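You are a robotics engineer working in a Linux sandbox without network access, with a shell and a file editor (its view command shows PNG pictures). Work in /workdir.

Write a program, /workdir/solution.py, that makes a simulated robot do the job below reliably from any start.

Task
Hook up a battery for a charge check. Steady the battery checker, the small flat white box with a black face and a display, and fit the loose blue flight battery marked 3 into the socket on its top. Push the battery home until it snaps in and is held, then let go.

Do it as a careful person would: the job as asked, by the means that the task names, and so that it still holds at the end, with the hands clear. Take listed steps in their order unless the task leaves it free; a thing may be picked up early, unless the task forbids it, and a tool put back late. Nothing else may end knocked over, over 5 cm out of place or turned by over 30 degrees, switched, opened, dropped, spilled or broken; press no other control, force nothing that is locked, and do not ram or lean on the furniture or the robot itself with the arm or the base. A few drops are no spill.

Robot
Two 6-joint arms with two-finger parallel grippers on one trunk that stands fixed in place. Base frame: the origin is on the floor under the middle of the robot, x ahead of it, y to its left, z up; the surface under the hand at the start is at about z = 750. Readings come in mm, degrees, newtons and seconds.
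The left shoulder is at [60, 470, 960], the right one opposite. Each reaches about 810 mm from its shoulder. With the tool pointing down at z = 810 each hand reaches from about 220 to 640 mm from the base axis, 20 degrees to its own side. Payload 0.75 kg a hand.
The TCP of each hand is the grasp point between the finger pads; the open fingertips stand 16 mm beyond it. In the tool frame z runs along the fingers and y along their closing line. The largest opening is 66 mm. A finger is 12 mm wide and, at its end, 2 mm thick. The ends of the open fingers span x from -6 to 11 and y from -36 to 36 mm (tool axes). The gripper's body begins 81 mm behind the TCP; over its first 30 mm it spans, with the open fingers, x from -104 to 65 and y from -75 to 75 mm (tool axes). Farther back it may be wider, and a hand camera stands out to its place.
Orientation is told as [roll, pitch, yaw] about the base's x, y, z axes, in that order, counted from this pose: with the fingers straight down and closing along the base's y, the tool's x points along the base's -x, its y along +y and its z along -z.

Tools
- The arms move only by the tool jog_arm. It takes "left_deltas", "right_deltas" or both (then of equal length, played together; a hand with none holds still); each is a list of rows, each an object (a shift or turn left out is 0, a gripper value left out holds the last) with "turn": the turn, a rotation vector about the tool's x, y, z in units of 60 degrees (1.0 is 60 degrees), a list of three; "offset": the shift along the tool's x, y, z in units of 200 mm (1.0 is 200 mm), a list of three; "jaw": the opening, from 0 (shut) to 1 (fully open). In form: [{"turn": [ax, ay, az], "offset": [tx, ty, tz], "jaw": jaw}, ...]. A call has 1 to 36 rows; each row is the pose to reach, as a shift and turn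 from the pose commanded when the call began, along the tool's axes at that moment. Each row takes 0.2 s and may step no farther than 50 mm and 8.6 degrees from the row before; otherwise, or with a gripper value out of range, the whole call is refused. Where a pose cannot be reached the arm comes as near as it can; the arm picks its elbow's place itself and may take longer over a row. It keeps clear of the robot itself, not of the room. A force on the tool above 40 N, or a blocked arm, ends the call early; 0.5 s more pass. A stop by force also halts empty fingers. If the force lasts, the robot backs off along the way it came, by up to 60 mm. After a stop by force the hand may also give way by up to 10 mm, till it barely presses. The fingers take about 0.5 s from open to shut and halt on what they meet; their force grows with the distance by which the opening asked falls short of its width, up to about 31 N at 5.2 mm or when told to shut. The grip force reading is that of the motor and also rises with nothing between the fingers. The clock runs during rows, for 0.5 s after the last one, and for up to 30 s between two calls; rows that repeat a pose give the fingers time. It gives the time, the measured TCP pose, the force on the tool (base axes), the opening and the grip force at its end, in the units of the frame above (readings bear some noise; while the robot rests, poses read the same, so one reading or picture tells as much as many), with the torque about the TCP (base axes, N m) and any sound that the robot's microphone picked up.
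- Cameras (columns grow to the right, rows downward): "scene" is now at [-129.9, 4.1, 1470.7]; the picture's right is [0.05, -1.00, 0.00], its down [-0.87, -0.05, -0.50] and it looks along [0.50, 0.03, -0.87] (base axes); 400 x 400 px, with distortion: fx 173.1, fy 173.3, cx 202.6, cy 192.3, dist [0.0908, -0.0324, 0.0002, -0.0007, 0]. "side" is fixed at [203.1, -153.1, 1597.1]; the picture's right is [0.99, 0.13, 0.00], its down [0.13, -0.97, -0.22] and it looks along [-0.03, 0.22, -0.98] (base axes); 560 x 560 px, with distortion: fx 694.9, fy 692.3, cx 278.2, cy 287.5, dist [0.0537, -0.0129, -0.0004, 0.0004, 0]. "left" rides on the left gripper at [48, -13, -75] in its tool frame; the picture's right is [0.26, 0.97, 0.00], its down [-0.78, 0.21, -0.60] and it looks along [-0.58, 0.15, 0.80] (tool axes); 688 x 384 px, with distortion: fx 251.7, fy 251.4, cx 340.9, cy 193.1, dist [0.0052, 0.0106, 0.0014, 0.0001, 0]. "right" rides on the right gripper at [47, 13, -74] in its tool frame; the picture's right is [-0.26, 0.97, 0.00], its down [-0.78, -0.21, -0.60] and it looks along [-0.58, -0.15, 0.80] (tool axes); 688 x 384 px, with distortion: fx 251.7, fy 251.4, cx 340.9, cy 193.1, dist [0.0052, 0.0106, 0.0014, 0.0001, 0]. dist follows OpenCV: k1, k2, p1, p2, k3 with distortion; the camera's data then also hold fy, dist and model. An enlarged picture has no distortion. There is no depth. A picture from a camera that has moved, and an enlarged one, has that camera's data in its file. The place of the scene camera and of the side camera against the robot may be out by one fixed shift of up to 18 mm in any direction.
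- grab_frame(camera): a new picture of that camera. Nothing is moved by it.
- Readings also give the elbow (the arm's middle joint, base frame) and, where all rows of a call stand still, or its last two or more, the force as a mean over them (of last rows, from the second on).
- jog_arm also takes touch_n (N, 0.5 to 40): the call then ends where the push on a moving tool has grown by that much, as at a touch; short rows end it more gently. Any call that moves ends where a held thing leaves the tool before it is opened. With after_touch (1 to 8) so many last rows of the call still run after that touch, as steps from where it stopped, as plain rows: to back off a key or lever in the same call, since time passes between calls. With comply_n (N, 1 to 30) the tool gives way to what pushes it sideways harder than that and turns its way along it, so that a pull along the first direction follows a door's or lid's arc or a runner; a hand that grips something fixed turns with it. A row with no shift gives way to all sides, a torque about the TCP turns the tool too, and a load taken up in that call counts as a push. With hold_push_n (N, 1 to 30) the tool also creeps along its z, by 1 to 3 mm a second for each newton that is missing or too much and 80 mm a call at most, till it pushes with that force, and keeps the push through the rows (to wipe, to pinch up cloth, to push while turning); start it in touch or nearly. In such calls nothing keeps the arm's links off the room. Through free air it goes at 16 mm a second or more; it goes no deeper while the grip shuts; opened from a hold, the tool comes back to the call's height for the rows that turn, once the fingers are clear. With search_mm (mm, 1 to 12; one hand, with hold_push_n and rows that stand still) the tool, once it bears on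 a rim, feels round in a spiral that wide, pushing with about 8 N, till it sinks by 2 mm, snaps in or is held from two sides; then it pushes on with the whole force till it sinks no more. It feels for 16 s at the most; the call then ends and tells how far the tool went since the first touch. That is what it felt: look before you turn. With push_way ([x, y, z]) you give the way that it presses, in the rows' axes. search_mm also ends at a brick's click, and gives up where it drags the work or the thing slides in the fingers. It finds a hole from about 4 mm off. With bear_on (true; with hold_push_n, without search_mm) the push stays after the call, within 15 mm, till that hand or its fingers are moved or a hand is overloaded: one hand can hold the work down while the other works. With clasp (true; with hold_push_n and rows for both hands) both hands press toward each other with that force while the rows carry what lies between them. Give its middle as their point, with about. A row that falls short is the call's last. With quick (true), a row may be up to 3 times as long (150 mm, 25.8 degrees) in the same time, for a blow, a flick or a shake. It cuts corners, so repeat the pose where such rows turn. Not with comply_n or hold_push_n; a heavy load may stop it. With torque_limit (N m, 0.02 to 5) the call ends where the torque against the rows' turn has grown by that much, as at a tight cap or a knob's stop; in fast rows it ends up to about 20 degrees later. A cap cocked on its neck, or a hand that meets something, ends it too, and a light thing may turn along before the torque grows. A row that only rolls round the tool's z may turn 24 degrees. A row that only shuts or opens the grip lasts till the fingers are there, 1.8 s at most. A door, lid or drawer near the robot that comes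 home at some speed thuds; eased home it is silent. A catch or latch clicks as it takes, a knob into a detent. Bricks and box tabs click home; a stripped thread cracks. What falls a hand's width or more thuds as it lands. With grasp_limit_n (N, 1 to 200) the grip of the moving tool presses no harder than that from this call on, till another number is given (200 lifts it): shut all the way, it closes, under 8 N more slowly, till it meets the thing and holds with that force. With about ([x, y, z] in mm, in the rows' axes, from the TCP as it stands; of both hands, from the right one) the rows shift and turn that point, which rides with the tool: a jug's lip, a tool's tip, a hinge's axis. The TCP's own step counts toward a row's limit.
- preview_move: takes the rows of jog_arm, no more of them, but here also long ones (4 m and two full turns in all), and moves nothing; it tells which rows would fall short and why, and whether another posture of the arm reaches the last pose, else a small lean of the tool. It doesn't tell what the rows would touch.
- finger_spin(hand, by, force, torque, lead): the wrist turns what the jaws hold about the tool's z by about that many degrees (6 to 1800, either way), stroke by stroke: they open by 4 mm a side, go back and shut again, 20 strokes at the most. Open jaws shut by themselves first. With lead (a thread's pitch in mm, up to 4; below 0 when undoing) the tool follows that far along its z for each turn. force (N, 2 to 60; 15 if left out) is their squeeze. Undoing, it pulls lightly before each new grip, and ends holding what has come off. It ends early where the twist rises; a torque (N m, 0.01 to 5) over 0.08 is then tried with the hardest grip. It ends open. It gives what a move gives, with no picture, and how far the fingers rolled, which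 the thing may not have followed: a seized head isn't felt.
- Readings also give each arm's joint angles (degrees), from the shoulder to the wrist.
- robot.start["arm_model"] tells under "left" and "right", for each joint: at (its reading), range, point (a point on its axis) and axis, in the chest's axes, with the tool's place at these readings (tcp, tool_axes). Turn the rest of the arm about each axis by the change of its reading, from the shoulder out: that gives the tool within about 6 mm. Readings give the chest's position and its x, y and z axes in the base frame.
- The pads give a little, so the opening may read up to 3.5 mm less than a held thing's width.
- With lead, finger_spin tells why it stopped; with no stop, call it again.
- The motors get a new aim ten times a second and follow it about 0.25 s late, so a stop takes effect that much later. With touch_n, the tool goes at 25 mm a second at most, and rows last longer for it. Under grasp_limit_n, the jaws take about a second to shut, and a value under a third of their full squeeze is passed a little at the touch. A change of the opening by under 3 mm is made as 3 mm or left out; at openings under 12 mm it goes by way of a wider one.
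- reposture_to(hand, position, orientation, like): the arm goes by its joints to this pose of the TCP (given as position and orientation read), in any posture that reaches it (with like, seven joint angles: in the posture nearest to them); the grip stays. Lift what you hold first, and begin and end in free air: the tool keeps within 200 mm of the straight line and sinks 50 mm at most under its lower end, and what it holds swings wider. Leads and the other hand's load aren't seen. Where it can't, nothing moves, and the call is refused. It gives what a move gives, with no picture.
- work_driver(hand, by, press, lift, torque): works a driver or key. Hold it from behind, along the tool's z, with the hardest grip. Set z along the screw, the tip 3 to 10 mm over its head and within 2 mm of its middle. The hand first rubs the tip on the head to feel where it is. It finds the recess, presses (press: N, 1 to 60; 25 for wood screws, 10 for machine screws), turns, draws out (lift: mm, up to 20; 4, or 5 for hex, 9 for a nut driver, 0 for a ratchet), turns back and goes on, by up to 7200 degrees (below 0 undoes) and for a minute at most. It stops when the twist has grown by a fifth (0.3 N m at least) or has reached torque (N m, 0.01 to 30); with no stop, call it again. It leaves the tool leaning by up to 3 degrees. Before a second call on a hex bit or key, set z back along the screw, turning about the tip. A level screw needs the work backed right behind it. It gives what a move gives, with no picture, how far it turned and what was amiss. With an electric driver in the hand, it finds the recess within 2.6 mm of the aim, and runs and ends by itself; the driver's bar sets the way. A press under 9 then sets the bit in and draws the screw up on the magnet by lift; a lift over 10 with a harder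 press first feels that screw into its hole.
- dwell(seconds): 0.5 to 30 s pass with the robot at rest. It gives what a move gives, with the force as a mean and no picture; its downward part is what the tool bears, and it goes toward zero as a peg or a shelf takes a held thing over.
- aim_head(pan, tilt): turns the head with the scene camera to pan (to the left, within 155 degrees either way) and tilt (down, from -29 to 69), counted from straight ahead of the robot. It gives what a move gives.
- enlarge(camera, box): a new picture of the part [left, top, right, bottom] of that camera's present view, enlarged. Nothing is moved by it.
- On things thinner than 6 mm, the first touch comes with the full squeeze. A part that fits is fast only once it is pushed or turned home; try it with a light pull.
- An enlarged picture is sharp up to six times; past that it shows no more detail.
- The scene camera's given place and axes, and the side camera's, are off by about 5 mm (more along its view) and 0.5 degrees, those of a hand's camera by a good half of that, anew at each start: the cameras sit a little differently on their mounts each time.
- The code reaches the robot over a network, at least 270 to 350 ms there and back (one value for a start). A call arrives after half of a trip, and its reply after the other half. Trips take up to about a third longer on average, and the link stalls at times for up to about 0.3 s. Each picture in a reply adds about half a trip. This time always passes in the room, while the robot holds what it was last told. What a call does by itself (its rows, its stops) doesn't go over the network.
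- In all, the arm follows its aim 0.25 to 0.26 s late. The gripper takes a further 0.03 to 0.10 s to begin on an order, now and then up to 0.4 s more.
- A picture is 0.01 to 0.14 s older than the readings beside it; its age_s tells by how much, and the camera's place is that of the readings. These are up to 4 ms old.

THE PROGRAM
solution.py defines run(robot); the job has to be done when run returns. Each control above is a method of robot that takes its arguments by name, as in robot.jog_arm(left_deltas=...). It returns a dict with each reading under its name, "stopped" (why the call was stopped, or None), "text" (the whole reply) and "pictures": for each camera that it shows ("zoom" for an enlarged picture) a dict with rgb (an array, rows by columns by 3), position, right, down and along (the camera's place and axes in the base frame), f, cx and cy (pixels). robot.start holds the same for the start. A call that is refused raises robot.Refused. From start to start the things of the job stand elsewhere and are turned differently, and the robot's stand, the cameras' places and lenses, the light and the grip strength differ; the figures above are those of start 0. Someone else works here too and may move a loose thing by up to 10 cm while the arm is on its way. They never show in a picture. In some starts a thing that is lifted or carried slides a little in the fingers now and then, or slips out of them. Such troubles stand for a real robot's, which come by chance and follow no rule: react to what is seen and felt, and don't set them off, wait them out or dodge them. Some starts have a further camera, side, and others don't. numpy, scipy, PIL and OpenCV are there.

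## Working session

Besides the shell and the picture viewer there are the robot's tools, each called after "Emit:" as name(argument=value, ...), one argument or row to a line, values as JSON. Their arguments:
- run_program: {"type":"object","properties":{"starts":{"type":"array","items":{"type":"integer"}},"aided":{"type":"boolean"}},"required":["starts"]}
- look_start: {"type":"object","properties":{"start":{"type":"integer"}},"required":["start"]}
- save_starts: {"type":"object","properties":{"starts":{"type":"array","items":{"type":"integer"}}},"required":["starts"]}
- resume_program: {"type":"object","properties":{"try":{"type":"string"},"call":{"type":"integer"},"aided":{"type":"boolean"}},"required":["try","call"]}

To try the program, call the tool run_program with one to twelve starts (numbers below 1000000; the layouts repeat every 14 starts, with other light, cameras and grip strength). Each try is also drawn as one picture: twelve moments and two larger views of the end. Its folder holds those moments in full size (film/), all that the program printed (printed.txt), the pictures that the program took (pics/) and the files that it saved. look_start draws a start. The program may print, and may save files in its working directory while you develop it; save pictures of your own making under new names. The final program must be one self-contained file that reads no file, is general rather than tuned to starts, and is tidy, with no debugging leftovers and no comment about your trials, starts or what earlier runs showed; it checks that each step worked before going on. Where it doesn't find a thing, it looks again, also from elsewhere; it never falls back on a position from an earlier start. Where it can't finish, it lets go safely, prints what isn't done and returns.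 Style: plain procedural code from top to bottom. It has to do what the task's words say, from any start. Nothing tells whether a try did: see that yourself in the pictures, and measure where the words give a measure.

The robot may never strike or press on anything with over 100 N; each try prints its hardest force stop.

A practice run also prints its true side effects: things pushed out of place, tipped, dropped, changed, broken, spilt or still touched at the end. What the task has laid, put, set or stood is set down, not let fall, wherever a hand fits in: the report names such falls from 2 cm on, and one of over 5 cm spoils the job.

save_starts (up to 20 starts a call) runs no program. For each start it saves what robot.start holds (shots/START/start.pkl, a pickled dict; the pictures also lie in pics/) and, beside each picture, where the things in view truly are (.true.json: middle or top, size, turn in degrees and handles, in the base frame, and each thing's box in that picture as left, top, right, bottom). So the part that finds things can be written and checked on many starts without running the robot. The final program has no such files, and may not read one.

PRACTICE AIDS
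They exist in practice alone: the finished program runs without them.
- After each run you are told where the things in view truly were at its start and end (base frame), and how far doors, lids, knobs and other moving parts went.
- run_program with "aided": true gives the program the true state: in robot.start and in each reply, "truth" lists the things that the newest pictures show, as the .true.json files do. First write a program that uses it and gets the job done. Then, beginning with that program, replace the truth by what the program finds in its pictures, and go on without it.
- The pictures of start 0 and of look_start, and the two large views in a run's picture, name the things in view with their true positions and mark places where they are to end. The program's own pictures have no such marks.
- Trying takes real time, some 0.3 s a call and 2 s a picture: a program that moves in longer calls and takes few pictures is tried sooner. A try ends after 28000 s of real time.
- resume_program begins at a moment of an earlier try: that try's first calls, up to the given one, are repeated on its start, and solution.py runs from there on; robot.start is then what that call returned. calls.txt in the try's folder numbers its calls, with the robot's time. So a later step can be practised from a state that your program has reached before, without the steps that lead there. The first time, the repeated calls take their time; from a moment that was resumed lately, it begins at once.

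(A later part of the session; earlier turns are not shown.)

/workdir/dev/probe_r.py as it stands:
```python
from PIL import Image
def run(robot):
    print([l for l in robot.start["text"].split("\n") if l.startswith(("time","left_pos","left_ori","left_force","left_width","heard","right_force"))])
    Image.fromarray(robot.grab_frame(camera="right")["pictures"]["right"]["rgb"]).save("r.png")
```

Emit:
resume_program(
  try="042_start210",
  call=63,
)

```text
start 210: the program ran to its end; ended at 103 s after 1 calls; force stops 0; side effects: checker is still touched; pack is still touched; picture: runs/045_start210/film.png
truly, at the start (base frame, mm): battery checker middle [250.0, -112.0, 764.0], turned 119.0 degrees; number 3 flight battery middle [300.0, 100.0, 754.0], turned -90.0 degrees; white remote right steering trim button middle [496.0, 229.0, 786.0], slid to -0.0 (shut 0.0, open 1.0); white remote elevator stick middle [515.0, 230.0, 803.0], turned to 0.0 degrees (shut 0.0, open 22.0); white remote aileron gimbal middle [515.0, 230.0, 786.0], turned to 0.0 degrees (shut -22.0, open 22.0); white remote flight mode switch middle [490.0, 275.0, 787.0], slid to 4.0 (shut 0.0, open 8.0); white remote power button middle [508.0, 276.0, 786.0], slid to -0.0 (shut 0.0, open 1.0); bench scale tare button middle [474.0, -155.0, 769.0], slid to -0.0 (shut 0.0, open 2.0); remote control middle [488.0, 274.0, 768.0], turned -85.0 degrees; bench scale middle [560.0, -100.0, 759.0], turned -90.0 degrees; balsa sheet middle [540.0, -330.0, 753.0], turned -96.0 degrees; port sport plane propeller middle [711.0, 50.0, 796.0], turned to -0.0 degrees (shut 0.0, open 360.0); starboard sport plane propeller middle [717.0, 178.0, 796.0], turned to -0.0 degrees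 (shut 0.0, open 360.0)
truly, at the end (base frame, mm): battery checker middle [251.0, -111.0, 764.0], turned 120.0 degrees; number 3 flight battery middle [239.0, -85.0, 775.0], turned 120.0 degrees; bench scale tare button middle [474.0, -155.0, 769.0], slid to -0.0 (shut 0.0, open 2.0); bench scale middle [560.0, -100.0, 759.0], turned -90.0 degrees; balsa sheet middle [540.0, -330.0, 753.0], turned -96.0 degrees; white remote right steering trim button middle [496.0, 229.0, 786.0], slid to -0.0 (shut 0.0, open 1.0); white remote left steering trim button middle [495.0, 243.0, 786.0], slid to -0.0 (shut 0.0, open 1.0); white remote aileron gimbal middle [515.0, 230.0, 786.0], turned to 0.0 degrees (shut -22.0, open 22.0); white remote elevator stick middle [515.0, 230.0, 803.0], turned to 0.0 degrees (shut 0.0, open 22.0); plywood doubler middle [475.0, -530.0, 751.0], turned -79.0 degrees; white remote flight mode switch middle [490.0, 275.0, 787.0], slid to 4.0 (shut 0.0, open 8.0); remote control middle [488.0, 274.0, 768.0], turned -85.0 degrees; balsa offcut middle [689.0, -44.0, 753.0], turned -98.0 degrees; white remote power button middle [508.0, 276.0, 786.0], slid to -0.0 (shut 0.0, open 1.0)
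truly, parts that move: white remote right steering trim button slides from 0 (shut) to 1 (open) mm: -0 at the start, -0 to -0 on the way, -0 at the end; white remote elevator stick turns from 0 (shut) to 22 (open) degrees: 0 at the start, 0 to 0 on the way, 0 at the end; white remote aileron gimbal turns from -22 (shut) to 22 (open) degrees: 0 at the start, 0 to 0 on the way, 0 at the end; white remote flight mode switch slides from 0 (shut) to 8 (open) mm: 4 at the start, 4 to 4 on the way, 4 at the end; white remote power button slides from 0 (shut) to 1 (open) mm: -0 at the start, -0 to -0 on the way, -0 at the end; bench scale tare button slides from 0 (shut) to 2 (open) mm: -0 at the start, -0 to -0 on the way, -0 at the end; port sport plane propeller turns from 0 (shut) to 360 (open) degrees: -0 at the start, -0 to -0 on the way, -0 at the end; starboard sport plane propeller turns from 0 (shut) to 360 (open) degrees: -0 at the start, -0 to -0 on the way, -0 at the end
['time: 102.7', 'left_position: [236.2, -88.0, 790.0]', 'left_orientation: [2.3, 1.3, -148.6]', 'left_force: [-8.7, 30.9, 4.4]', 'left_width: 18.8', 'right_force: [-0.4, -2.4, 16.3]']
```

Emit:
resume_program(
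  try="042_start210",
  call=64,
)

```text
start 210: the program ran to its end; ended at 106 s after 1 calls; force stops 0; side effects: checker is still touched; picture: runs/046_start210/film.png
truly, at the start (base frame, mm): battery checker middle [250.0, -112.0, 764.0], turned 119.0 degrees; number 3 flight battery middle [300.0, 100.0, 754.0], turned -90.0 degrees; white remote right steering trim button middle [496.0, 229.0, 786.0], slid to -0.0 (shut 0.0, open 1.0); white remote elevator stick middle [515.0, 230.0, 803.0], turned to 0.0 degrees (shut 0.0, open 22.0); white remote aileron gimbal middle [515.0, 230.0, 786.0], turned to 0.0 degrees (shut -22.0, open 22.0); white remote flight mode switch middle [490.0, 275.0, 787.0], slid to 4.0 (shut 0.0, open 8.0); white remote power button middle [508.0, 276.0, 786.0], slid to -0.0 (shut 0.0, open 1.0); bench scale tare button middle [474.0, -155.0, 769.0], slid to -0.0 (shut 0.0, open 2.0); remote control middle [488.0, 274.0, 768.0], turned -85.0 degrees; bench scale middle [560.0, -100.0, 759.0], turned -90.0 degrees; balsa sheet middle [540.0, -330.0, 753.0], turned -96.0 degrees; port sport plane propeller middle [711.0, 50.0, 796.0], turned to -0.0 degrees (shut 0.0, open 360.0); starboard sport plane propeller middle [717.0, 178.0, 796.0], turned to -0.0 degrees (shut 0.0, open 360.0)
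truly, at the end (base frame, mm): battery checker middle [251.0, -111.0, 764.0], turned 120.0 degrees; number 3 flight battery middle [239.0, -85.0, 774.0], turned 120.0 degrees; bench scale tare button middle [474.0, -155.0, 769.0], slid to -0.0 (shut 0.0, open 2.0); bench scale middle [560.0, -100.0, 759.0], turned -90.0 degrees; balsa sheet middle [540.0, -330.0, 753.0], turned -96.0 degrees; white remote right steering trim button middle [496.0, 229.0, 786.0], slid to -0.0 (shut 0.0, open 1.0); white remote left steering trim button middle [495.0, 243.0, 786.0], slid to -0.0 (shut 0.0, open 1.0); white remote aileron gimbal middle [515.0, 230.0, 786.0], turned to 0.0 degrees (shut -22.0, open 22.0); white remote elevator stick middle [515.0, 230.0, 803.0], turned to 0.0 degrees (shut 0.0, open 22.0); plywood doubler middle [475.0, -530.0, 751.0], turned -79.0 degrees; white remote nose-down trim button middle [516.0, 256.0, 786.0], slid to -0.0 (shut 0.0, open 1.0); white remote flight mode switch middle [490.0, 275.0, 787.0], slid to 4.0 (shut 0.0, open 8.0); remote control middle [488.0, 274.0, 768.0], turned -85.0 degrees; balsa offcut middle [689.0, -44.0, 753.0], turned -98.0 degrees; white remote power button middle [508.0, 276.0, 786.0], slid to -0.0 (shut 0.0, open 1.0)
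truly, parts that move: white remote right steering trim button slides from 0 (shut) to 1 (open) mm: -0 at the start, -0 to -0 on the way, -0 at the end; white remote elevator stick turns from 0 (shut) to 22 (open) degrees: 0 at the start, 0 to 0 on the way, 0 at the end; white remote aileron gimbal turns from -22 (shut) to 22 (open) degrees: 0 at the start, 0 to 0 on the way, 0 at the end; white remote flight mode switch slides from 0 (shut) to 8 (open) mm: 4 at the start, 4 to 4 on the way, 4 at the end; white remote power button slides from 0 (shut) to 1 (open) mm: -0 at the start, -0 to -0 on the way, -0 at the end; bench scale tare button slides from 0 (shut) to 2 (open) mm: -0 at the start, -0 to -0 on the way, -0 at the end; port sport plane propeller turns from 0 (shut) to 360 (open) degrees: -0 at the start, -0 to -0 on the way, -0 at the end; starboard sport plane propeller turns from 0 (shut) to 360 (open) degrees: -0 at the start, -0 to -0 on the way, -0 at the end
['time: 105.4', 'left_position: [236.8, -88.2, 792.2]', 'left_orientation: [2.3, 1.5, -148.6]', 'left_force: [-4.7, 19.9, -0.4]', 'left_width: 39.8', 'right_force: [-1.7, -0.8, 16.1]', 'heard: pop']
```

```bash
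cd /workdir; cp solution.py dev/probe_r.py; cp dev/final_v5.py solution.py; md5sum solution.py
```

```text
7b71ef242258ff72655e319f0ec13e67  solution.py
```

```bash
cd /workdir; echo "tries with trace: $(ls runs/*/trace.txt | wc -l)"; echo "snap:"; grep -l "heard: snap" runs/*/trace.txt | wc -l; echo pop:; grep -c "heard: pop" runs/*/trace.txt | grep -v ":0"; echo; for f in $(grep -l "heard: pop" runs/*/trace.txt); do echo $f; grep -B3 -A1 "heard: pop" $f | cut -c1-200; done | head -80
```

```text
tries with trace: 101
snap:
85
pop:
runs/017_start2/trace.txt:1
runs/017_start3/trace.txt:5
runs/017_start4/trace.txt:1
runs/020_start7/trace.txt:1
runs/021_start7/trace.txt:1
runs/022_start7/trace.txt:1
runs/032_start56/trace.txt:1
runs/036_start114/trace.txt:1
runs/037_start122/trace.txt:1

runs/017_start2/trace.txt
75 c177 t324 left B0.91 [339.1 -79.1 769.7] [-3.   2.2 10. ] tip [-4.  -3.7 25.8]
76 c179 t327 left B0.90 [339.5 -78.6 770. ] [-3.   2.3 10. ] tip [-0.3 -5.7 17.1]
77 c181 t329 left B0.80 [340.7 -77.4 770. ] [-2.5  2.  10. ] tip [-1.2 -4.1  4.1]
   ! 182 ['heard: pop']
-- lay c182
runs/017_start3/trace.txt
52 c135 t243 left C0.82 B0.99 C [288.2  -1.8 754.9] 82.4 rel [-0.5 -3.   0.6] [ 2.9 -0.1  0.3] tip [-0.9 -5.2  3. ] F [10.7  7.8 11.4]
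   ! 136 ['heard: snap']
53 c137 t246 left C0.82 B1.00 C [289.1  -2.9 755. ] 82.1 rel [ 0.1 -2.3 -0.4] [3.1 0.5 0.5] tip [-0.  -4.7  1.9] F [ 8.9  8.  15.6]
   ! 139 ['heard: pop']
54 c141 t251 left C0.96 B1.00 C [288.7  -2.2 755.4] 81.8 rel [ 0.4 -2.2  0.9] [ 1.1  3.1 -0.9] tip [ 5.7 -0.5  5.2] F [-1.5  0.3  4.1]
--
71 c183 t331 left C0.80 B1.00 C [287.9   3.1 755.2] 83.4 rel [-0.8 -3.   0.1] [3.  2.2 0.2] tip [-1.  -3.3  2.3] F [ 7.2  5.8 12.5]
   ! 184 ['heard: snap']
72 c185 t334 left C0.79 B0.99 C [289.1   1.9 755.1] 83.1 rel [-0.1 -2.4 -0.8] [3.  2.3 0.4] tip [-0.4 -2.8  1.6] F [ 9.3  5.9 18. ] LIT
   ! 187 ['heard: pop']
73 c189 t340 left C0.90 B1.00 C [286.4   3.3 755.2] 83.6 rel [ 0.3 -2.1  0.9] [ 1.4  3.3 -2.2] tip [5.9 0.7 4.6] F [0.  0.5 4. ]
--
99 c256 t476 left B1.00 [286.7  35.7 775.3] [ 1.6  1.1 79.8] tip [-0.5 -2.6 16.2]
100 c258 t478 left B1.00 [287.1  35.3 775. ] [ 2.   1.5 79.8] tip [ 1.2 -2.3  3.3]
-- lay c259
   ! 260 ['heard: pop']
101 c262 t484 left C0.74 B0.98 C [281.5  11.8 755. ] 87.4 rel [-0.8 -2.3  2. ] [-2.7  0.5 -5.9] tip [-1.5 -4.4  5.3] F [-6.6 -6.2 -6. ]
--
105 c270 t496 left C0.80 B1.00 C [283.3  10.  754.7] 86.3 rel [-0.5 -2.9  0.3] [2.8 0.7 1.2] tip [-0.5 -5.4  3.9] F [ 9.5  4.5 11.4]
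   ! 271 ['heard: snap']
106 c272 t498 left C0.78 B1.00 C [284.7   8.6 755.1] 86.1 rel [-0.1 -2.2 -0.8] [2.9 1.3 1.4] tip [ 0.1 -4.4  2.5] F [11.1  6.1 16. ]
   ! 274 ['heard: pop']
107 c276 t504 left C0.88 B0.98 C [283.8   9.  755.4] 85.7 rel [-0.6 -1.8 -1.5] [ 1.7  3.1 -3.7] tip [6.4 0.6 6.8] F [-1.7 -0.2  4.7]
--
119 c307 t566 left B1.00 [289.4  37.1 774.5] [ 1.6  1.  83. ] tip [ 0.5 -1.8  2.1]
   ! 308 ['heard: snap']
-- lay c308
   ! 309 ['heard: pop']
120 c311 t571 left C0.74 B1.00 C [283.8  10.4 754.8] 86.6 rel [-0.1 -1.7  1.8] [-2.5  0.3 -4. ] tip [-0.6 -4.3  3.8] F [-8.8 -7.6 -4.7]
runs/017_start4/trace.txt
23 c56 t94 left C0.95 B0.86 C [273.5 -29.6 748.6] 121.2 rel [-0.8 -1.9  1. ] [0.7 0.2 0.1] tip [-1.2 -4.7  2.5] F [15.6 -1.5 11.7]
   ! 57 ['heard: snap']
24 c58 t96 left C0.97 B0.88 C [274.  -30.8 748.7] 121.1 rel [ 0.2 -1.9  0. ] [0.4 0.3 0.1] tip [-0.6 -4.6  1.4] F [11.1 -0.8 15.4] LIT
   ! 60 ['heard: pop']
25 c62 t102 left C0.94 B0.94 C [274.2 -30.9 748.6] 121.3 rel [ 3.3 -2.2  0. ] [ 4.2 -0.7 11.7] tip [ 8.5 -8.2 12.2] F [-2.2  0.7  5.2]
runs/020_start7/trace.txt
23 c69 t125 left C0.87 B0.79 C [383.4 -40.9 751.5] -177.0 rel [-0.5 -2.6  0.8] [ 1.2  0.6 -2.5] tip [ 1.4 -0.4  3.7] F [  8.3 -15.9  10. ]
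   ! 70 ['heard: snap']
24 c71 t127 left C0.85 B0.76 C [384.2 -42.5 751.5] -176.3 rel [ 0.  -3.4 -0.3] [ 1.6  0.8 -3. ] tip [ 1.6 -1.3  2.8] F [-8.1 15.9 14.9] LIT
   ! 73 ['heard: pop']
letgo [ 0.1 -0.2  0.1] [-0.3  0.4 -2.6] [0.  3.  3.3] [0.1 0.9 6.5] [-0.6  1.1 33.3]
runs/021_start7/trace.txt
0 c2 t131 left C0.85 B0.78 C [384.4 -42.7 751.6] -176.3 rel [ 0.  -3.3 -0.3] [ 1.8  1.1 -2.9] tip [ 1.8 -1.5  2.7] F [ 5.5 -9.2  1. ] LIT
None 18.9 32.9 [355.0, -37.7, 790.7] None True
   ! 3 ['heard: pop']
1 c4 t136 left C0.87 B0.78 C [384.5 -42.3 751.5] -176.3 rel [-0.2 -2.9  2. ] [ 1.8  1.  -2.9] tip [ 1.9 -0.7  5.2] F [ 10.  -19.1  -0.7]
runs/022_start7/trace.txt
dwell 135.1 [355.1, -37.7, 790.7] [0.4, 2.2, 91.2] [59.3, 59.8, 0.0, 43.6, 1.5, 74.9, 150.1] [-4.4, 5.7, 1.0] [-0.3, 0.04, 0.04] 18.9 None
still 136.7 [355.2, -37.7, 790.7] [0.4, 2.2, 91.2] [59.3, 59.8, 0.0, 43.6, 1.5, 74.9, 150.1] [-3.2, 7.5, 0.5] [-0.28, 0.06, 0.05] 18.9 None
still 138.4 [355.2, -37.7, 790.7] [0.4, 2.2, 91.2] [59.3, 59.8, 0.0, 43.5, 1.5, 74.9, 150.1] [-3.6, 4.8, 1.8] [-0.23, 0.06, 0.02] 18.9 None
   ! 7 ['heard: pop']
open 140.9 [355.0, -37.2, 788.1] [0.4, 2.3, 91.2] [59.3, 59.8, 0.0, 44.1, 1.5, 74.3, 150.1] [12.0, -19.7, 0.6] [0.31, 0.19, 0.03] 40.0 pop
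runs/032_start56/trace.txt
21 c65 t114 left C0.97 B0.98 C [ 249.1 -114.   750.6] 120.2 rel [ 0.2 -1.4  1.2] [ 0.1 -0.2  0.5] tip [-0.1 -2.4  3.7] F [-2.9 -0.3 10. ]
   ! 66 ['heard: snap']
22 c67 t117 left C0.97 B0.98 C [ 249.1 -114.   750.6] 120.3 rel [ 0.3 -1.9  0.3] [ 0.1 -0.2  0.5] tip [-0.1 -3.2  2.8] F [ 5.4 -1.2 14.9] LIT
   ! 69 ['heard: pop']
letgo [ 0.  -0.1  0.1] [ 0.6 -0.2  1. ] [1.1 0.6 6.2] [0.1 0.9 9.7] [ 1.1 -0.8 36.7]
runs/036_start114/trace.txt
21 c69 t125 left C0.82 B0.98 C [293.  -42.  752.9] 10.5 rel [-0.3 -2.6  1.1] [-0.6 -0.1  0.6] tip [ 0.7 -5.1  4.2] F [-2.6  3.2  6.9]
22 c71 t127 left C0.82 B0.98 C [293.1 -42.1 752.9] 10.5 rel [-0.3 -2.7  1.1] [-0.6  0.   0.7] tip [ 0.7 -5.2  4.2] F [-2.1  3.8 10.7]
23 c73 t129 left C0.80 B0.99 C [293.3 -42.  752.8] 10.3 rel [-0.7 -3.  -0.4] [-0.5 -0.1  0.9] tip [ 0.2 -5.6  2.5] F [-2.4  5.7 12.4] LIT
   ! 75 ['heard: pop']
   ! 76 ['heard: snap']
runs/037_start122/trace.txt
30 c101 t188 right C0.84 B0.95 C [346.9  17.2 750.5] -154.6 rel [-0.7 -2.1  1.8] [-0.   0.   0.8] tip [-3.5 -5.6  5.3] F [ 8.   3.7 11.1]
   ! 102 ['heard: snap']
31 c103 t191 right C0.84 B0.96 C [348.3  18.1 750.7] -154.8 rel [ 0.3 -2.2  0.9] [-0.2  0.3  0.9] tip [-2.1 -5.6  4.4] F [-0.7 -1.7 15. ]
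   ! 104 ['heard: pop']
   ! 105 ['heard: snap']
```

```bash
cd /workdir; md5sum solution.py dev/final_v5.py; ls -d runs/*start21[2-9] runs/*start22[0-3] 2>/dev/null
```

```text
7b71ef242258ff72655e319f0ec13e67  solution.py
7b71ef242258ff72655e319f0ec13e67  dev/final_v5.py
```

Emit:
run_program(
  starts=[212,213,214,215,216,217,218,219,220,221,222,223],
)

```text
start 212: the program ran to its end; ended at 219 s after 116 calls; force stops 0; side effects: none; picture: runs/047_start212/film.png
truly, at the start (base frame, mm): battery checker middle [292.0, -45.0, 764.0], turned 5.0 degrees; bench scale tare button middle [474.0, -205.0, 769.0], slid to -0.0 (shut 0.0, open 2.0); number 3 flight battery middle [300.0, 50.0, 754.0], turned -90.0 degrees; white remote elevator stick middle [515.0, 180.0, 803.0], turned to 0.0 degrees (shut 0.0, open 22.0); white remote flight mode switch middle [490.0, 225.0, 787.0], slid to 4.0 (shut 0.0, open 8.0); white remote aileron gimbal middle [515.0, 180.0, 786.0], turned to 0.0 degrees (shut -22.0, open 22.0); bench scale middle [560.0, -150.0, 759.0], turned -90.0 degrees; white remote power button middle [508.0, 226.0, 786.0], slid to -0.0 (shut 0.0, open 1.0); white remote throttle stick middle [502.0, 269.0, 802.0], turned to -0.0 degrees (shut 0.0, open 32.0); remote control middle [488.0, 224.0, 768.0], turned -85.0 degrees; white remote rudder gimbal middle [508.0, 269.0, 786.0], turned to 0.0 degrees (shut -22.0, open 22.0); balsa sheet middle [540.0, -380.0, 753.0], turned -96.0 degrees; balsa offcut middle [689.0, -94.0, 753.0], turned -98.0 degrees; port sport plane propeller middle [711.0, 0.0, 796.0], turned to -0.0 degrees (shut 0.0, open 360.0); starboard sport plane propeller middle [717.0, 128.0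, 796.0], turned to -0.0 degrees (shut 0.0, open 360.0)
truly, at the end (base frame, mm): battery checker middle [365.0, -58.0, 764.0], turned 5.0 degrees; white remote throttle stick middle [502.0, 269.0, 802.0], turned to -0.0 degrees (shut 0.0, open 32.0); white remote flight mode switch middle [490.0, 225.0, 787.0], slid to 4.0 (shut 0.0, open 8.0); bench scale tare button middle [474.0, -205.0, 769.0], slid to -0.0 (shut 0.0, open 2.0); white remote rudder gimbal middle [508.0, 269.0, 786.0], turned to 0.0 degrees (shut -22.0, open 22.0); remote control middle [488.0, 224.0, 768.0], turned -85.0 degrees; white remote power button middle [508.0, 226.0, 786.0], slid to -0.0 (shut 0.0, open 1.0); white remote elevator stick middle [515.0, 180.0, 803.0], turned to 0.0 degrees (shut 0.0, open 22.0); white remote aileron gimbal middle [515.0, 180.0, 786.0], turned to 0.0 degrees (shut -22.0, open 22.0); number 3 flight battery middle [393.0, -58.0, 775.0], turned 5.0 degrees; balsa sheet middle [540.0, -380.0, 753.0], turned -96.0 degrees; bench scale middle [560.0, -150.0, 759.0], turned -90.0 degrees; plywood doubler middle [475.0, -580.0, 751.0], turned -79.0 degrees; port propeller middle [613.0, 516.0, 795.0], turned to 0.0 degrees (shut 0.0, open 360.0); instruction leaflet middle [558.0, 544.0, 750.0], its own corners [[458.0, 614.0, 750.0], [458.0, 474.0, 750.0], [658.0, 474.0, 750.0], [658.0, 614.0, 750.0]], 100% lying open; balsa offcut middle [615.0, -495.0, 753.0], turned -15.0 degrees
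truly, parts that move: bench scale tare button slides from 0 (shut) to 2 (open) mm: -0 at the start, -0 to -0 on the way, -0 at the end; white remote elevator stick turns from 0 (shut) to 22 (open) degrees: 0 at the start, 0 to 0 on the way, 0 at the end; white remote flight mode switch slides from 0 (shut) to 8 (open) mm: 4 at the start, 4 to 4 on the way, 4 at the end; white remote aileron gimbal turns from -22 (shut) to 22 (open) degrees: 0 at the start, 0 to 0 on the way, 0 at the end; white remote power button slides from 0 (shut) to 1 (open) mm: -0 at the start, -0 to -0 on the way, -0 at the end; white remote throttle stick turns from 0 (shut) to 32 (open) degrees: -0 at the start, -0 to -0 on the way, -0 at the end; white remote rudder gimbal turns from -22 (shut) to 22 (open) degrees: 0 at the start, 0 to 0 on the way, 0 at the end; port sport plane propeller turns from 0 (shut) to 360 (open) degrees: -0 at the start, -0 to -0 on the way, -0 at the end
Setback: the right camera does not find the checker where it was
The battery is home and held, and the display shows its charge.

start 213: the program ran to its end; ended at 143 s after 78 calls; force stops 0; side effects: none; picture: runs/047_start213/film.png
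truly, at the start (base frame, mm): battery checker middle [284.0, -10.0, 764.0], turned 76.0 degrees; bench scale tare button middle [474.0, -155.0, 769.0], slid to -0.0 (shut 0.0, open 2.0); white remote throttle stick middle [502.0, 319.0, 802.0], turned to -0.0 degrees (shut 0.0, open 32.0); white remote right turning trim button middle [489.0, 308.0, 786.0], slid to -0.0 (shut 0.0, open 1.0); white remote flight mode switch middle [490.0, 275.0, 787.0], slid to 4.0 (shut 0.0, open 8.0); white remote left turning trim button middle [488.0, 321.0, 786.0], slid to -0.0 (shut 0.0, open 1.0); white remote elevator stick middle [515.0, 230.0, 803.0], turned to 0.0 degrees (shut 0.0, open 22.0); white remote rudder gimbal middle [508.0, 319.0, 786.0], turned to 0.0 degrees (shut -22.0, open 22.0); white remote power button middle [508.0, 276.0, 786.0], slid to -0.0 (shut 0.0, open 1.0); white remote left steering trim button middle [495.0, 243.0, 786.0], slid to -0.0 (shut 0.0, open 1.0); white remote nose-up trim button middle [503.0, 253.0, 786.0], slid to -0.0 (shut 0.0, open 1.0); white remote right steering trim button middle [496.0, 229.0, 786.0], slid to -0.0 (shut 0.0, open 1.0); remote control middle [488.0, 274.0, 768.0], turned -85.0 degrees; white remote aileron gimbal middle [515.0, 230.0, 786.0], turned to 0.0 degrees (shut -22.0, open 22.0); bench scale middle [560.0, -100.0, 759.0], turned -90.0 degrees; number 3 flight battery middle [300.0, 100.0, 754.0], turned -90.0 degrees
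truly, at the end (base frame, mm): battery checker middle [285.0, -9.0, 764.0], turned 76.0 degrees; white remote flight mode switch middle [490.0, 275.0, 787.0], slid to 4.0 (shut 0.0, open 8.0); white remote right turning trim button middle [489.0, 308.0, 786.0], slid to -0.0 (shut 0.0, open 1.0); white remote throttle stick middle [502.0, 319.0, 802.0], turned to -0.0 degrees (shut 0.0, open 32.0); white remote left turning trim button middle [488.0, 321.0, 786.0], slid to -0.0 (shut 0.0, open 1.0); white remote left steering trim button middle [495.0, 243.0, 786.0], slid to -0.0 (shut 0.0, open 1.0); white remote right steering trim button middle [496.0, 229.0, 786.0], slid to -0.0 (shut 0.0, open 1.0); white remote nose-up trim button middle [503.0, 253.0, 786.0], slid to -0.0 (shut 0.0, open 1.0); remote control middle [488.0, 274.0, 768.0], turned -85.0 degrees; white remote power button middle [508.0, 276.0, 786.0], slid to -0.0 (shut 0.0, open 1.0); white remote elevator stick middle [515.0, 230.0, 803.0], turned to 0.0 degrees (shut 0.0, open 22.0); white remote rudder gimbal middle [508.0, 319.0, 786.0], turned to 0.0 degrees (shut -22.0, open 22.0); white remote aileron gimbal middle [515.0, 230.0, 786.0], turned to 0.0 degrees (shut -22.0, open 22.0); bench scale tare button middle [474.0, -155.0, 769.0], slid to -0.0 (shut 0.0, open 2.0); balsa sheet middle [540.0, -330.0, 753.0], turned -96.0 degrees; number 3 flight battery middle [294.0, 18.0, 775.0], turned 77.0 degrees
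truly, parts that move: bench scale tare button slides from 0 (shut) to 2 (open) mm: -0 at the start, -0 to -0 on the way, -0 at the end; white remote throttle stick turns from 0 (shut) to 32 (open) degrees: -0 at the start, -0 to -0 on the way, -0 at the end; white remote right turning trim button slides from 0 (shut) to 1 (open) mm: -0 at the start, -0 to -0 on the way, -0 at the end; white remote flight mode switch slides from 0 (shut) to 8 (open) mm: 4 at the start, 4 to 4 on the way, 4 at the end; white remote left turning trim button slides from 0 (shut) to 1 (open) mm: -0 at the start, -0 to -0 on the way, -0 at the end; white remote elevator stick turns from 0 (shut) to 22 (open) degrees: 0 at the start, 0 to 0 on the way, 0 at the end; white remote rudder gimbal turns from -22 (shut) to 22 (open) degrees: 0 at the start, 0 to 0 on the way, 0 at the end; white remote power button slides from 0 (shut) to 1 (open) mm: -0 at the start, -0 to -0 on the way, -0 at the end
The battery is home and held, and the display shows its charge.

start 214: the program ran to its end; ended at 208 s after 110 calls; force stops 0; side effects: none; picture: runs/047_start214/film.png
truly, at the start (base frame, mm): battery checker middle [276.0, -23.0, 764.0], turned 129.0 degrees; white remote flight mode switch middle [490.0, 325.0, 787.0], slid to 4.0 (shut 0.0, open 8.0); white remote left steering trim button middle [495.0, 293.0, 786.0], slid to -0.0 (shut 0.0, open 1.0); white remote throttle stick middle [502.0, 369.0, 802.0], turned to -0.0 degrees (shut 0.0, open 32.0); white remote elevator stick middle [515.0, 280.0, 803.0], turned to 0.0 degrees (shut 0.0, open 22.0); white remote power button middle [508.0, 326.0, 786.0], slid to -0.0 (shut 0.0, open 1.0);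 remote control middle [488.0, 324.0, 768.0], turned -85.0 degrees; white remote aileron gimbal middle [515.0, 280.0, 786.0], turned to 0.0 degrees (shut -22.0, open 22.0); white remote rudder gimbal middle [508.0, 369.0, 786.0], turned to 0.0 degrees (shut -22.0, open 22.0); bench scale tare button middle [474.0, -105.0, 769.0], slid to -0.0 (shut 0.0, open 2.0); number 3 flight battery middle [300.0, 150.0, 754.0], turned -90.0 degrees; bench scale middle [560.0, -50.0, 759.0], turned -90.0 degrees; balsa sheet middle [540.0, -280.0, 753.0], turned -96.0 degrees; starboard sport plane propeller middle [717.0, 228.0, 796.0], turned to -0.0 degrees (shut 0.0, open 360.0); port propeller middle [613.0, 616.0, 795.0], turned to 0.0 degrees (shut 0.0, open 360.0); port sport plane propeller middle [711.0, 100.0, 796.0], turned to -0.0 degrees (shut 0.0, open 360.0)
truly, at the end (base frame, mm): battery checker middle [328.0, -61.0, 764.0], turned 129.0 degrees; white remote left steering trim button middle [495.0, 293.0, 786.0], slid to -0.0 (shut 0.0, open 1.0); white remote flight mode switch middle [490.0, 325.0, 787.0], slid to 4.0 (shut 0.0, open 8.0); white remote elevator stick middle [515.0, 280.0, 803.0], turned to 0.0 degrees (shut 0.0, open 22.0); white remote throttle stick middle [502.0, 369.0, 802.0], turned to -0.0 degrees (shut 0.0, open 32.0); white remote power button middle [508.0, 326.0, 786.0], slid to -0.0 (shut 0.0, open 1.0); remote control middle [488.0, 324.0, 768.0], turned -85.0 degrees; white remote aileron gimbal middle [515.0, 280.0, 786.0], turned to 0.0 degrees (shut -22.0, open 22.0); white remote rudder gimbal middle [508.0, 369.0, 786.0], turned to 0.0 degrees (shut -22.0, open 22.0); balsa sheet middle [540.0, -280.0, 753.0], turned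 -96.0 degrees; number 3 flight battery middle [312.0, -39.0, 775.0], turned 130.0 degrees; plywood doubler middle [475.0, -480.0, 751.0], turned -79.0 degrees; bench scale middle [560.0, -50.0, 759.0], turned -90.0 degrees; sanding block middle [620.0, -450.0, 765.0], turned -10.0 degrees; foam offcut middle [474.0, -584.0, 753.0], turned -70.0 degrees; spare wing panel middle [695.0, -280.0, 754.0], turned -90.0 degrees
truly, parts that move: white remote flight mode switch slides from 0 (shut) to 8 (open) mm: 4 at the start, 4 to 4 on the way, 4 at the end; white remote left steering trim button slides from 0 (shut) to 1 (open) mm: -0 at the start, -0 to -0 on the way, -0 at the end; white remote throttle stick turns from 0 (shut) to 32 (open) degrees: -0 at the start, -0 to -0 on the way, -0 at the end; white remote elevator stick turns from 0 (shut) to 22 (open) degrees: 0 at the start, 0 to 0 on the way, 0 at the end; white remote power button slides from 0 (shut) to 1 (open) mm: -0 at the start, -0 to -0 on the way, -0 at the end; white remote aileron gimbal turns from -22 (shut) to 22 (open) degrees: 0 at the start, 0 to 0 on the way, 0 at the end; white remote rudder gimbal turns from -22 (shut) to 22 (open) degrees: 0 at the start, 0 to 0 on the way, 0 at the end; bench scale tare button slides from 0 (shut) to 2 (open) mm: -0 at the start, -0 to -0 on the way, -0 at the end
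Setback: the right camera does not find the checker where it was
The battery is home and held, and the display shows its charge.

start 215: the program ran to its end; ended at 610 s after 290 calls; force stops 0; side effects: none; picture: runs/047_start215/film.png
truly, at the start (base frame, mm): battery checker middle [277.0, -29.0, 764.0], turned -74.0 degrees; bench scale tare button middle [474.0, -205.0, 769.0], slid to -0.0 (shut 0.0, open 2.0); number 3 flight battery middle [300.0, 50.0, 754.0], turned -90.0 degrees; bench scale middle [560.0, -150.0, 759.0], turned -90.0 degrees; white remote elevator stick middle [515.0, 180.0, 803.0], turned to 0.0 degrees (shut 0.0, open 22.0); white remote flight mode switch middle [490.0, 226.0, 787.0], slid to 4.0 (shut 0.0, open 8.0); white remote aileron gimbal middle [515.0, 180.0, 786.0], turned to 0.0 degrees (shut -22.0, open 22.0); white remote power button middle [508.0, 226.0, 786.0], slid to -0.0 (shut 0.0, open 1.0); white remote throttle stick middle [502.0, 269.0, 802.0], turned to -0.0 degrees (shut 0.0, open 32.0); remote control middle [488.0, 224.0, 768.0], turned -85.0 degrees; white remote rudder gimbal middle [508.0, 270.0, 786.0], turned to 0.0 degrees (shut -22.0, open 22.0); balsa sheet middle [540.0, -380.0, 753.0], turned -96.0 degrees; balsa offcut middle [689.0, -94.0, 753.0], turned -98.0 degrees; port sport plane propeller middle [711.0, 0.0, 796.0], turned to -0.0 degrees (shut 0.0, open 360.0); thrust stand knob middle [759.0, -97.0, 784.0], turned to 0.0 degrees (shut 0.0, open 180.0); thrust stand switch middle [759.0, -205.0, 780.0], slid to 0.0 (shut 0.0, open 10.0)
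truly, at the end (base frame, mm): battery checker middle [321.0, -117.0, 764.0], turned -73.0 degrees; number 3 flight battery middle [328.0, -144.0, 775.0], turned -73.0 degrees; white remote throttle stick middle [502.0, 269.0, 802.0], turned to -0.0 degrees (shut 0.0, open 32.0); white remote flight mode switch middle [490.0, 226.0, 787.0], slid to 4.0 (shut 0.0, open 8.0); white remote rudder gimbal middle [508.0, 270.0, 786.0], turned to 0.0 degrees (shut -22.0, open 22.0); remote control middle [488.0, 224.0, 768.0], turned -85.0 degrees; white remote power button middle [508.0, 226.0, 786.0], slid to -0.0 (shut 0.0, open 1.0); white remote elevator stick middle [515.0, 180.0, 803.0], turned to 0.0 degrees (shut 0.0, open 22.0); white remote aileron gimbal middle [515.0, 180.0, 786.0], turned to 0.0 degrees (shut -22.0, open 22.0); balsa sheet middle [540.0, -380.0, 753.0], turned -96.0 degrees; bench scale middle [560.0, -150.0, 759.0], turned -90.0 degrees; plywood doubler middle [475.0, -580.0, 751.0], turned -79.0 degrees; instruction leaflet middle [558.0, 544.0, 750.0], its own corners [[458.0, 614.0, 750.0], [458.0, 474.0, 750.0], [658.0, 475.0, 750.0], [658.0, 615.0, 750.0]], 100% lying open; spare wing panel middle [695.0, -380.0, 754.0], turned -90.0 degrees; sanding block middle [620.0, -550.0, 765.0], turned -10.0 degrees; starboard sport plane propeller middle [717.0, 128.0, 796.0], turned to -0.0 degrees (shut 0.0, open 360.0)
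truly, parts that move: bench scale tare button slides from 0 (shut) to 2 (open) mm: -0 at the start, -0 to -0 on the way, -0 at the end; white remote elevator stick turns from 0 (shut) to 22 (open) degrees: 0 at the start, 0 to 0 on the way, 0 at the end; white remote flight mode switch slides from 0 (shut) to 8 (open) mm: 4 at the start, 4 to 4 on the way, 4 at the end; white remote aileron gimbal turns from -22 (shut) to 22 (open) degrees: 0 at the start, 0 to 0 on the way, 0 at the end; white remote power button slides from 0 (shut) to 1 (open) mm: -0 at the start, -0 to -0 on the way, -0 at the end; white remote throttle stick turns from 0 (shut) to 32 (open) degrees: -0 at the start, -0 to -0 on the way, -0 at the end; white remote rudder gimbal turns from -22 (shut) to 22 (open) degrees: 0 at the start, 0 to 0 on the way, 0 at the end; port sport plane propeller turns from 0 (shut) to 360 (open) degrees: -0 at the start, -0 to -0 on the way, -0 at the end
Setback: the right arm was held up (stopped in row 15 (right hand): the held thing left the tool; the commanded pose is now the measured one)
Setback: the battery has slid in the fingers
The battery is home and held, and the display shows its charge.

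start 216: the program ran to its end; ended at 164 s after 94 calls; force stops 0; side effects: none; picture: runs/047_start216/film.png
truly, at the start (base frame, mm): battery checker middle [285.0, -45.0, 764.0], turned -21.0 degrees; white remote elevator stick middle [515.0, 230.0, 803.0], turned to 0.0 degrees (shut 0.0, open 22.0); white remote aileron gimbal middle [515.0, 230.0, 786.0], turned to 0.0 degrees (shut -22.0, open 22.0); white remote flight mode switch middle [490.0, 275.0, 787.0], slid to 4.0 (shut 0.0, open 8.0); number 3 flight battery middle [300.0, 100.0, 754.0], turned -90.0 degrees; white remote power button middle [508.0, 276.0, 786.0], slid to -0.0 (shut 0.0, open 1.0); remote control middle [488.0, 274.0, 768.0], turned -85.0 degrees; bench scale tare button middle [474.0, -155.0, 769.0], slid to -0.0 (shut 0.0, open 2.0); starboard sport plane propeller middle [717.0, 178.0, 796.0], turned to -0.0 degrees (shut 0.0, open 360.0); bench scale middle [560.0, -100.0, 759.0], turned -90.0 degrees; port sport plane propeller middle [711.0, 50.0, 796.0], turned to -0.0 degrees (shut 0.0, open 360.0); balsa offcut middle [689.0, -44.0, 753.0], turned -98.0 degrees; sport plane middle [749.0, 112.0, 800.0], turned 88.0 degrees; charger mode switch middle [764.0, 309.0, 788.0], slid to 0.0 (shut 0.0, open 12.0)
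truly, at the end (base frame, mm): battery checker middle [288.0, -44.0, 764.0], turned -21.0 degrees; white remote flight mode switch middle [490.0, 275.0, 787.0], slid to 4.0 (shut 0.0, open 8.0); remote control middle [488.0, 274.0, 768.0], turned -85.0 degrees; white remote elevator stick middle [515.0, 230.0, 803.0], turned to 0.0 degrees (shut 0.0, open 22.0); white remote power button middle [508.0, 276.0, 786.0], slid to -0.0 (shut 0.0, open 1.0); white remote aileron gimbal middle [515.0, 230.0, 786.0], turned to 0.0 degrees (shut -22.0, open 22.0); bench scale tare button middle [474.0, -155.0, 769.0], slid to -0.0 (shut 0.0, open 2.0); number 3 flight battery middle [313.0, -56.0, 775.0], turned -23.0 degrees; balsa sheet middle [540.0, -330.0, 753.0], turned -96.0 degrees; plywood doubler middle [475.0, -530.0, 751.0], turned -79.0 degrees; bench scale middle [560.0, -100.0, 759.0], turned -90.0 degrees; spare wing panel middle [695.0, -330.0, 754.0], turned -90.0 degrees; sanding block middle [620.0, -500.0, 765.0], turned -10.0 degrees; foam offcut middle [474.0, -634.0, 753.0], turned -70.0 degrees; starboard sport plane propeller middle [717.0, 178.0, 796.0], turned to -0.0 degrees (shut 0.0, open 360.0); port propeller middle [613.0, 566.0, 795.0], turned to 0.0 degrees (shut 0.0, open 360.0)
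truly, parts that move: white remote elevator stick turns from 0 (shut) to 22 (open) degrees: 0 at the start, 0 to 0 on the way, 0 at the end; white remote aileron gimbal turns from -22 (shut) to 22 (open) degrees: 0 at the start, 0 to 0 on the way, 0 at the end; white remote flight mode switch slides from 0 (shut) to 8 (open) mm: 4 at the start, 4 to 4 on the way, 4 at the end; white remote power button slides from 0 (shut) to 1 (open) mm: -0 at the start, -0 to -0 on the way, -0 at the end; bench scale tare button slides from 0 (shut) to 2 (open) mm: -0 at the start, -0 to -0 on the way, -0 at the end; starboard sport plane propeller turns from 0 (shut) to 360 (open) degrees: -0 at the start, -0 to -0 on the way, -0 at the end; port sport plane propeller turns from 0 (shut) to 360 (open) degrees: -0 at the start, -0 to -0 on the way, -0 at the end; charger mode switch slides from 0 (shut) to 12 (open) mm: 0 at the start, 0 to 0 on the way, 0 at the end
The battery is home and held, and the display shows its charge.

start 217: the program ran to its end; ended at 156 s after 80 calls; force stops 0; side effects: none; picture: runs/047_start217/film.png
truly, at the start (base frame, mm): battery checker middle [380.0, -37.0, 764.0], turned 178.0 degrees; number 3 flight battery middle [300.0, 100.0, 754.0], turned -90.0 degrees; bench scale tare button middle [474.0, -155.0, 769.0], slid to -0.0 (shut 0.0, open 2.0); white remote elevator stick middle [515.0, 230.0, 803.0], turned to 0.0 degrees (shut 0.0, open 22.0); white remote aileron gimbal middle [515.0, 230.0, 786.0], turned to 0.0 degrees (shut -22.0, open 22.0); white remote power button middle [508.0, 276.0, 786.0], slid to -0.0 (shut 0.0, open 1.0); remote control middle [488.0, 274.0, 768.0], turned -85.0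 degrees; bench scale middle [560.0, -100.0, 759.0], turned -90.0 degrees; balsa sheet middle [540.0, -330.0, 753.0], turned -96.0 degrees
truly, at the end (base frame, mm): battery checker middle [377.0, -38.0, 764.0], turned 179.0 degrees; remote control middle [488.0, 274.0, 768.0], turned -85.0 degrees; white remote power button middle [508.0, 276.0, 786.0], slid to -0.0 (shut 0.0, open 1.0); white remote elevator stick middle [515.0, 230.0, 803.0], turned to 0.0 degrees (shut 0.0, open 22.0); white remote aileron gimbal middle [515.0, 230.0, 786.0], turned to 0.0 degrees (shut -22.0, open 22.0); bench scale tare button middle [474.0, -155.0, 769.0], slid to -0.0 (shut 0.0, open 2.0); balsa sheet middle [540.0, -330.0, 753.0], turned -96.0 degrees; number 3 flight battery middle [350.0, -36.0, 774.0], turned 178.0 degrees; bench scale middle [560.0, -100.0, 759.0], turned -90.0 degrees; plywood doubler middle [475.0, -530.0, 751.0], turned -79.0 degrees; balsa offcut middle [615.0, -445.0, 753.0], turned -15.0 degrees; spare wing panel middle [695.0, -330.0, 754.0], turned -90.0 degrees; foam offcut middle [474.0, -634.0, 753.0], turned -70.0 degrees; starboard sport plane propeller middle [717.0, 178.0, 796.0], turned to -0.0 degrees (shut 0.0, open 360.0); instruction leaflet middle [558.0, 594.0, 750.0], its own corners [[458.0, 664.0, 750.0], [458.0, 524.0, 750.0], [658.0, 524.0, 750.0], [658.0, 664.0, 750.0]], 100% lying open
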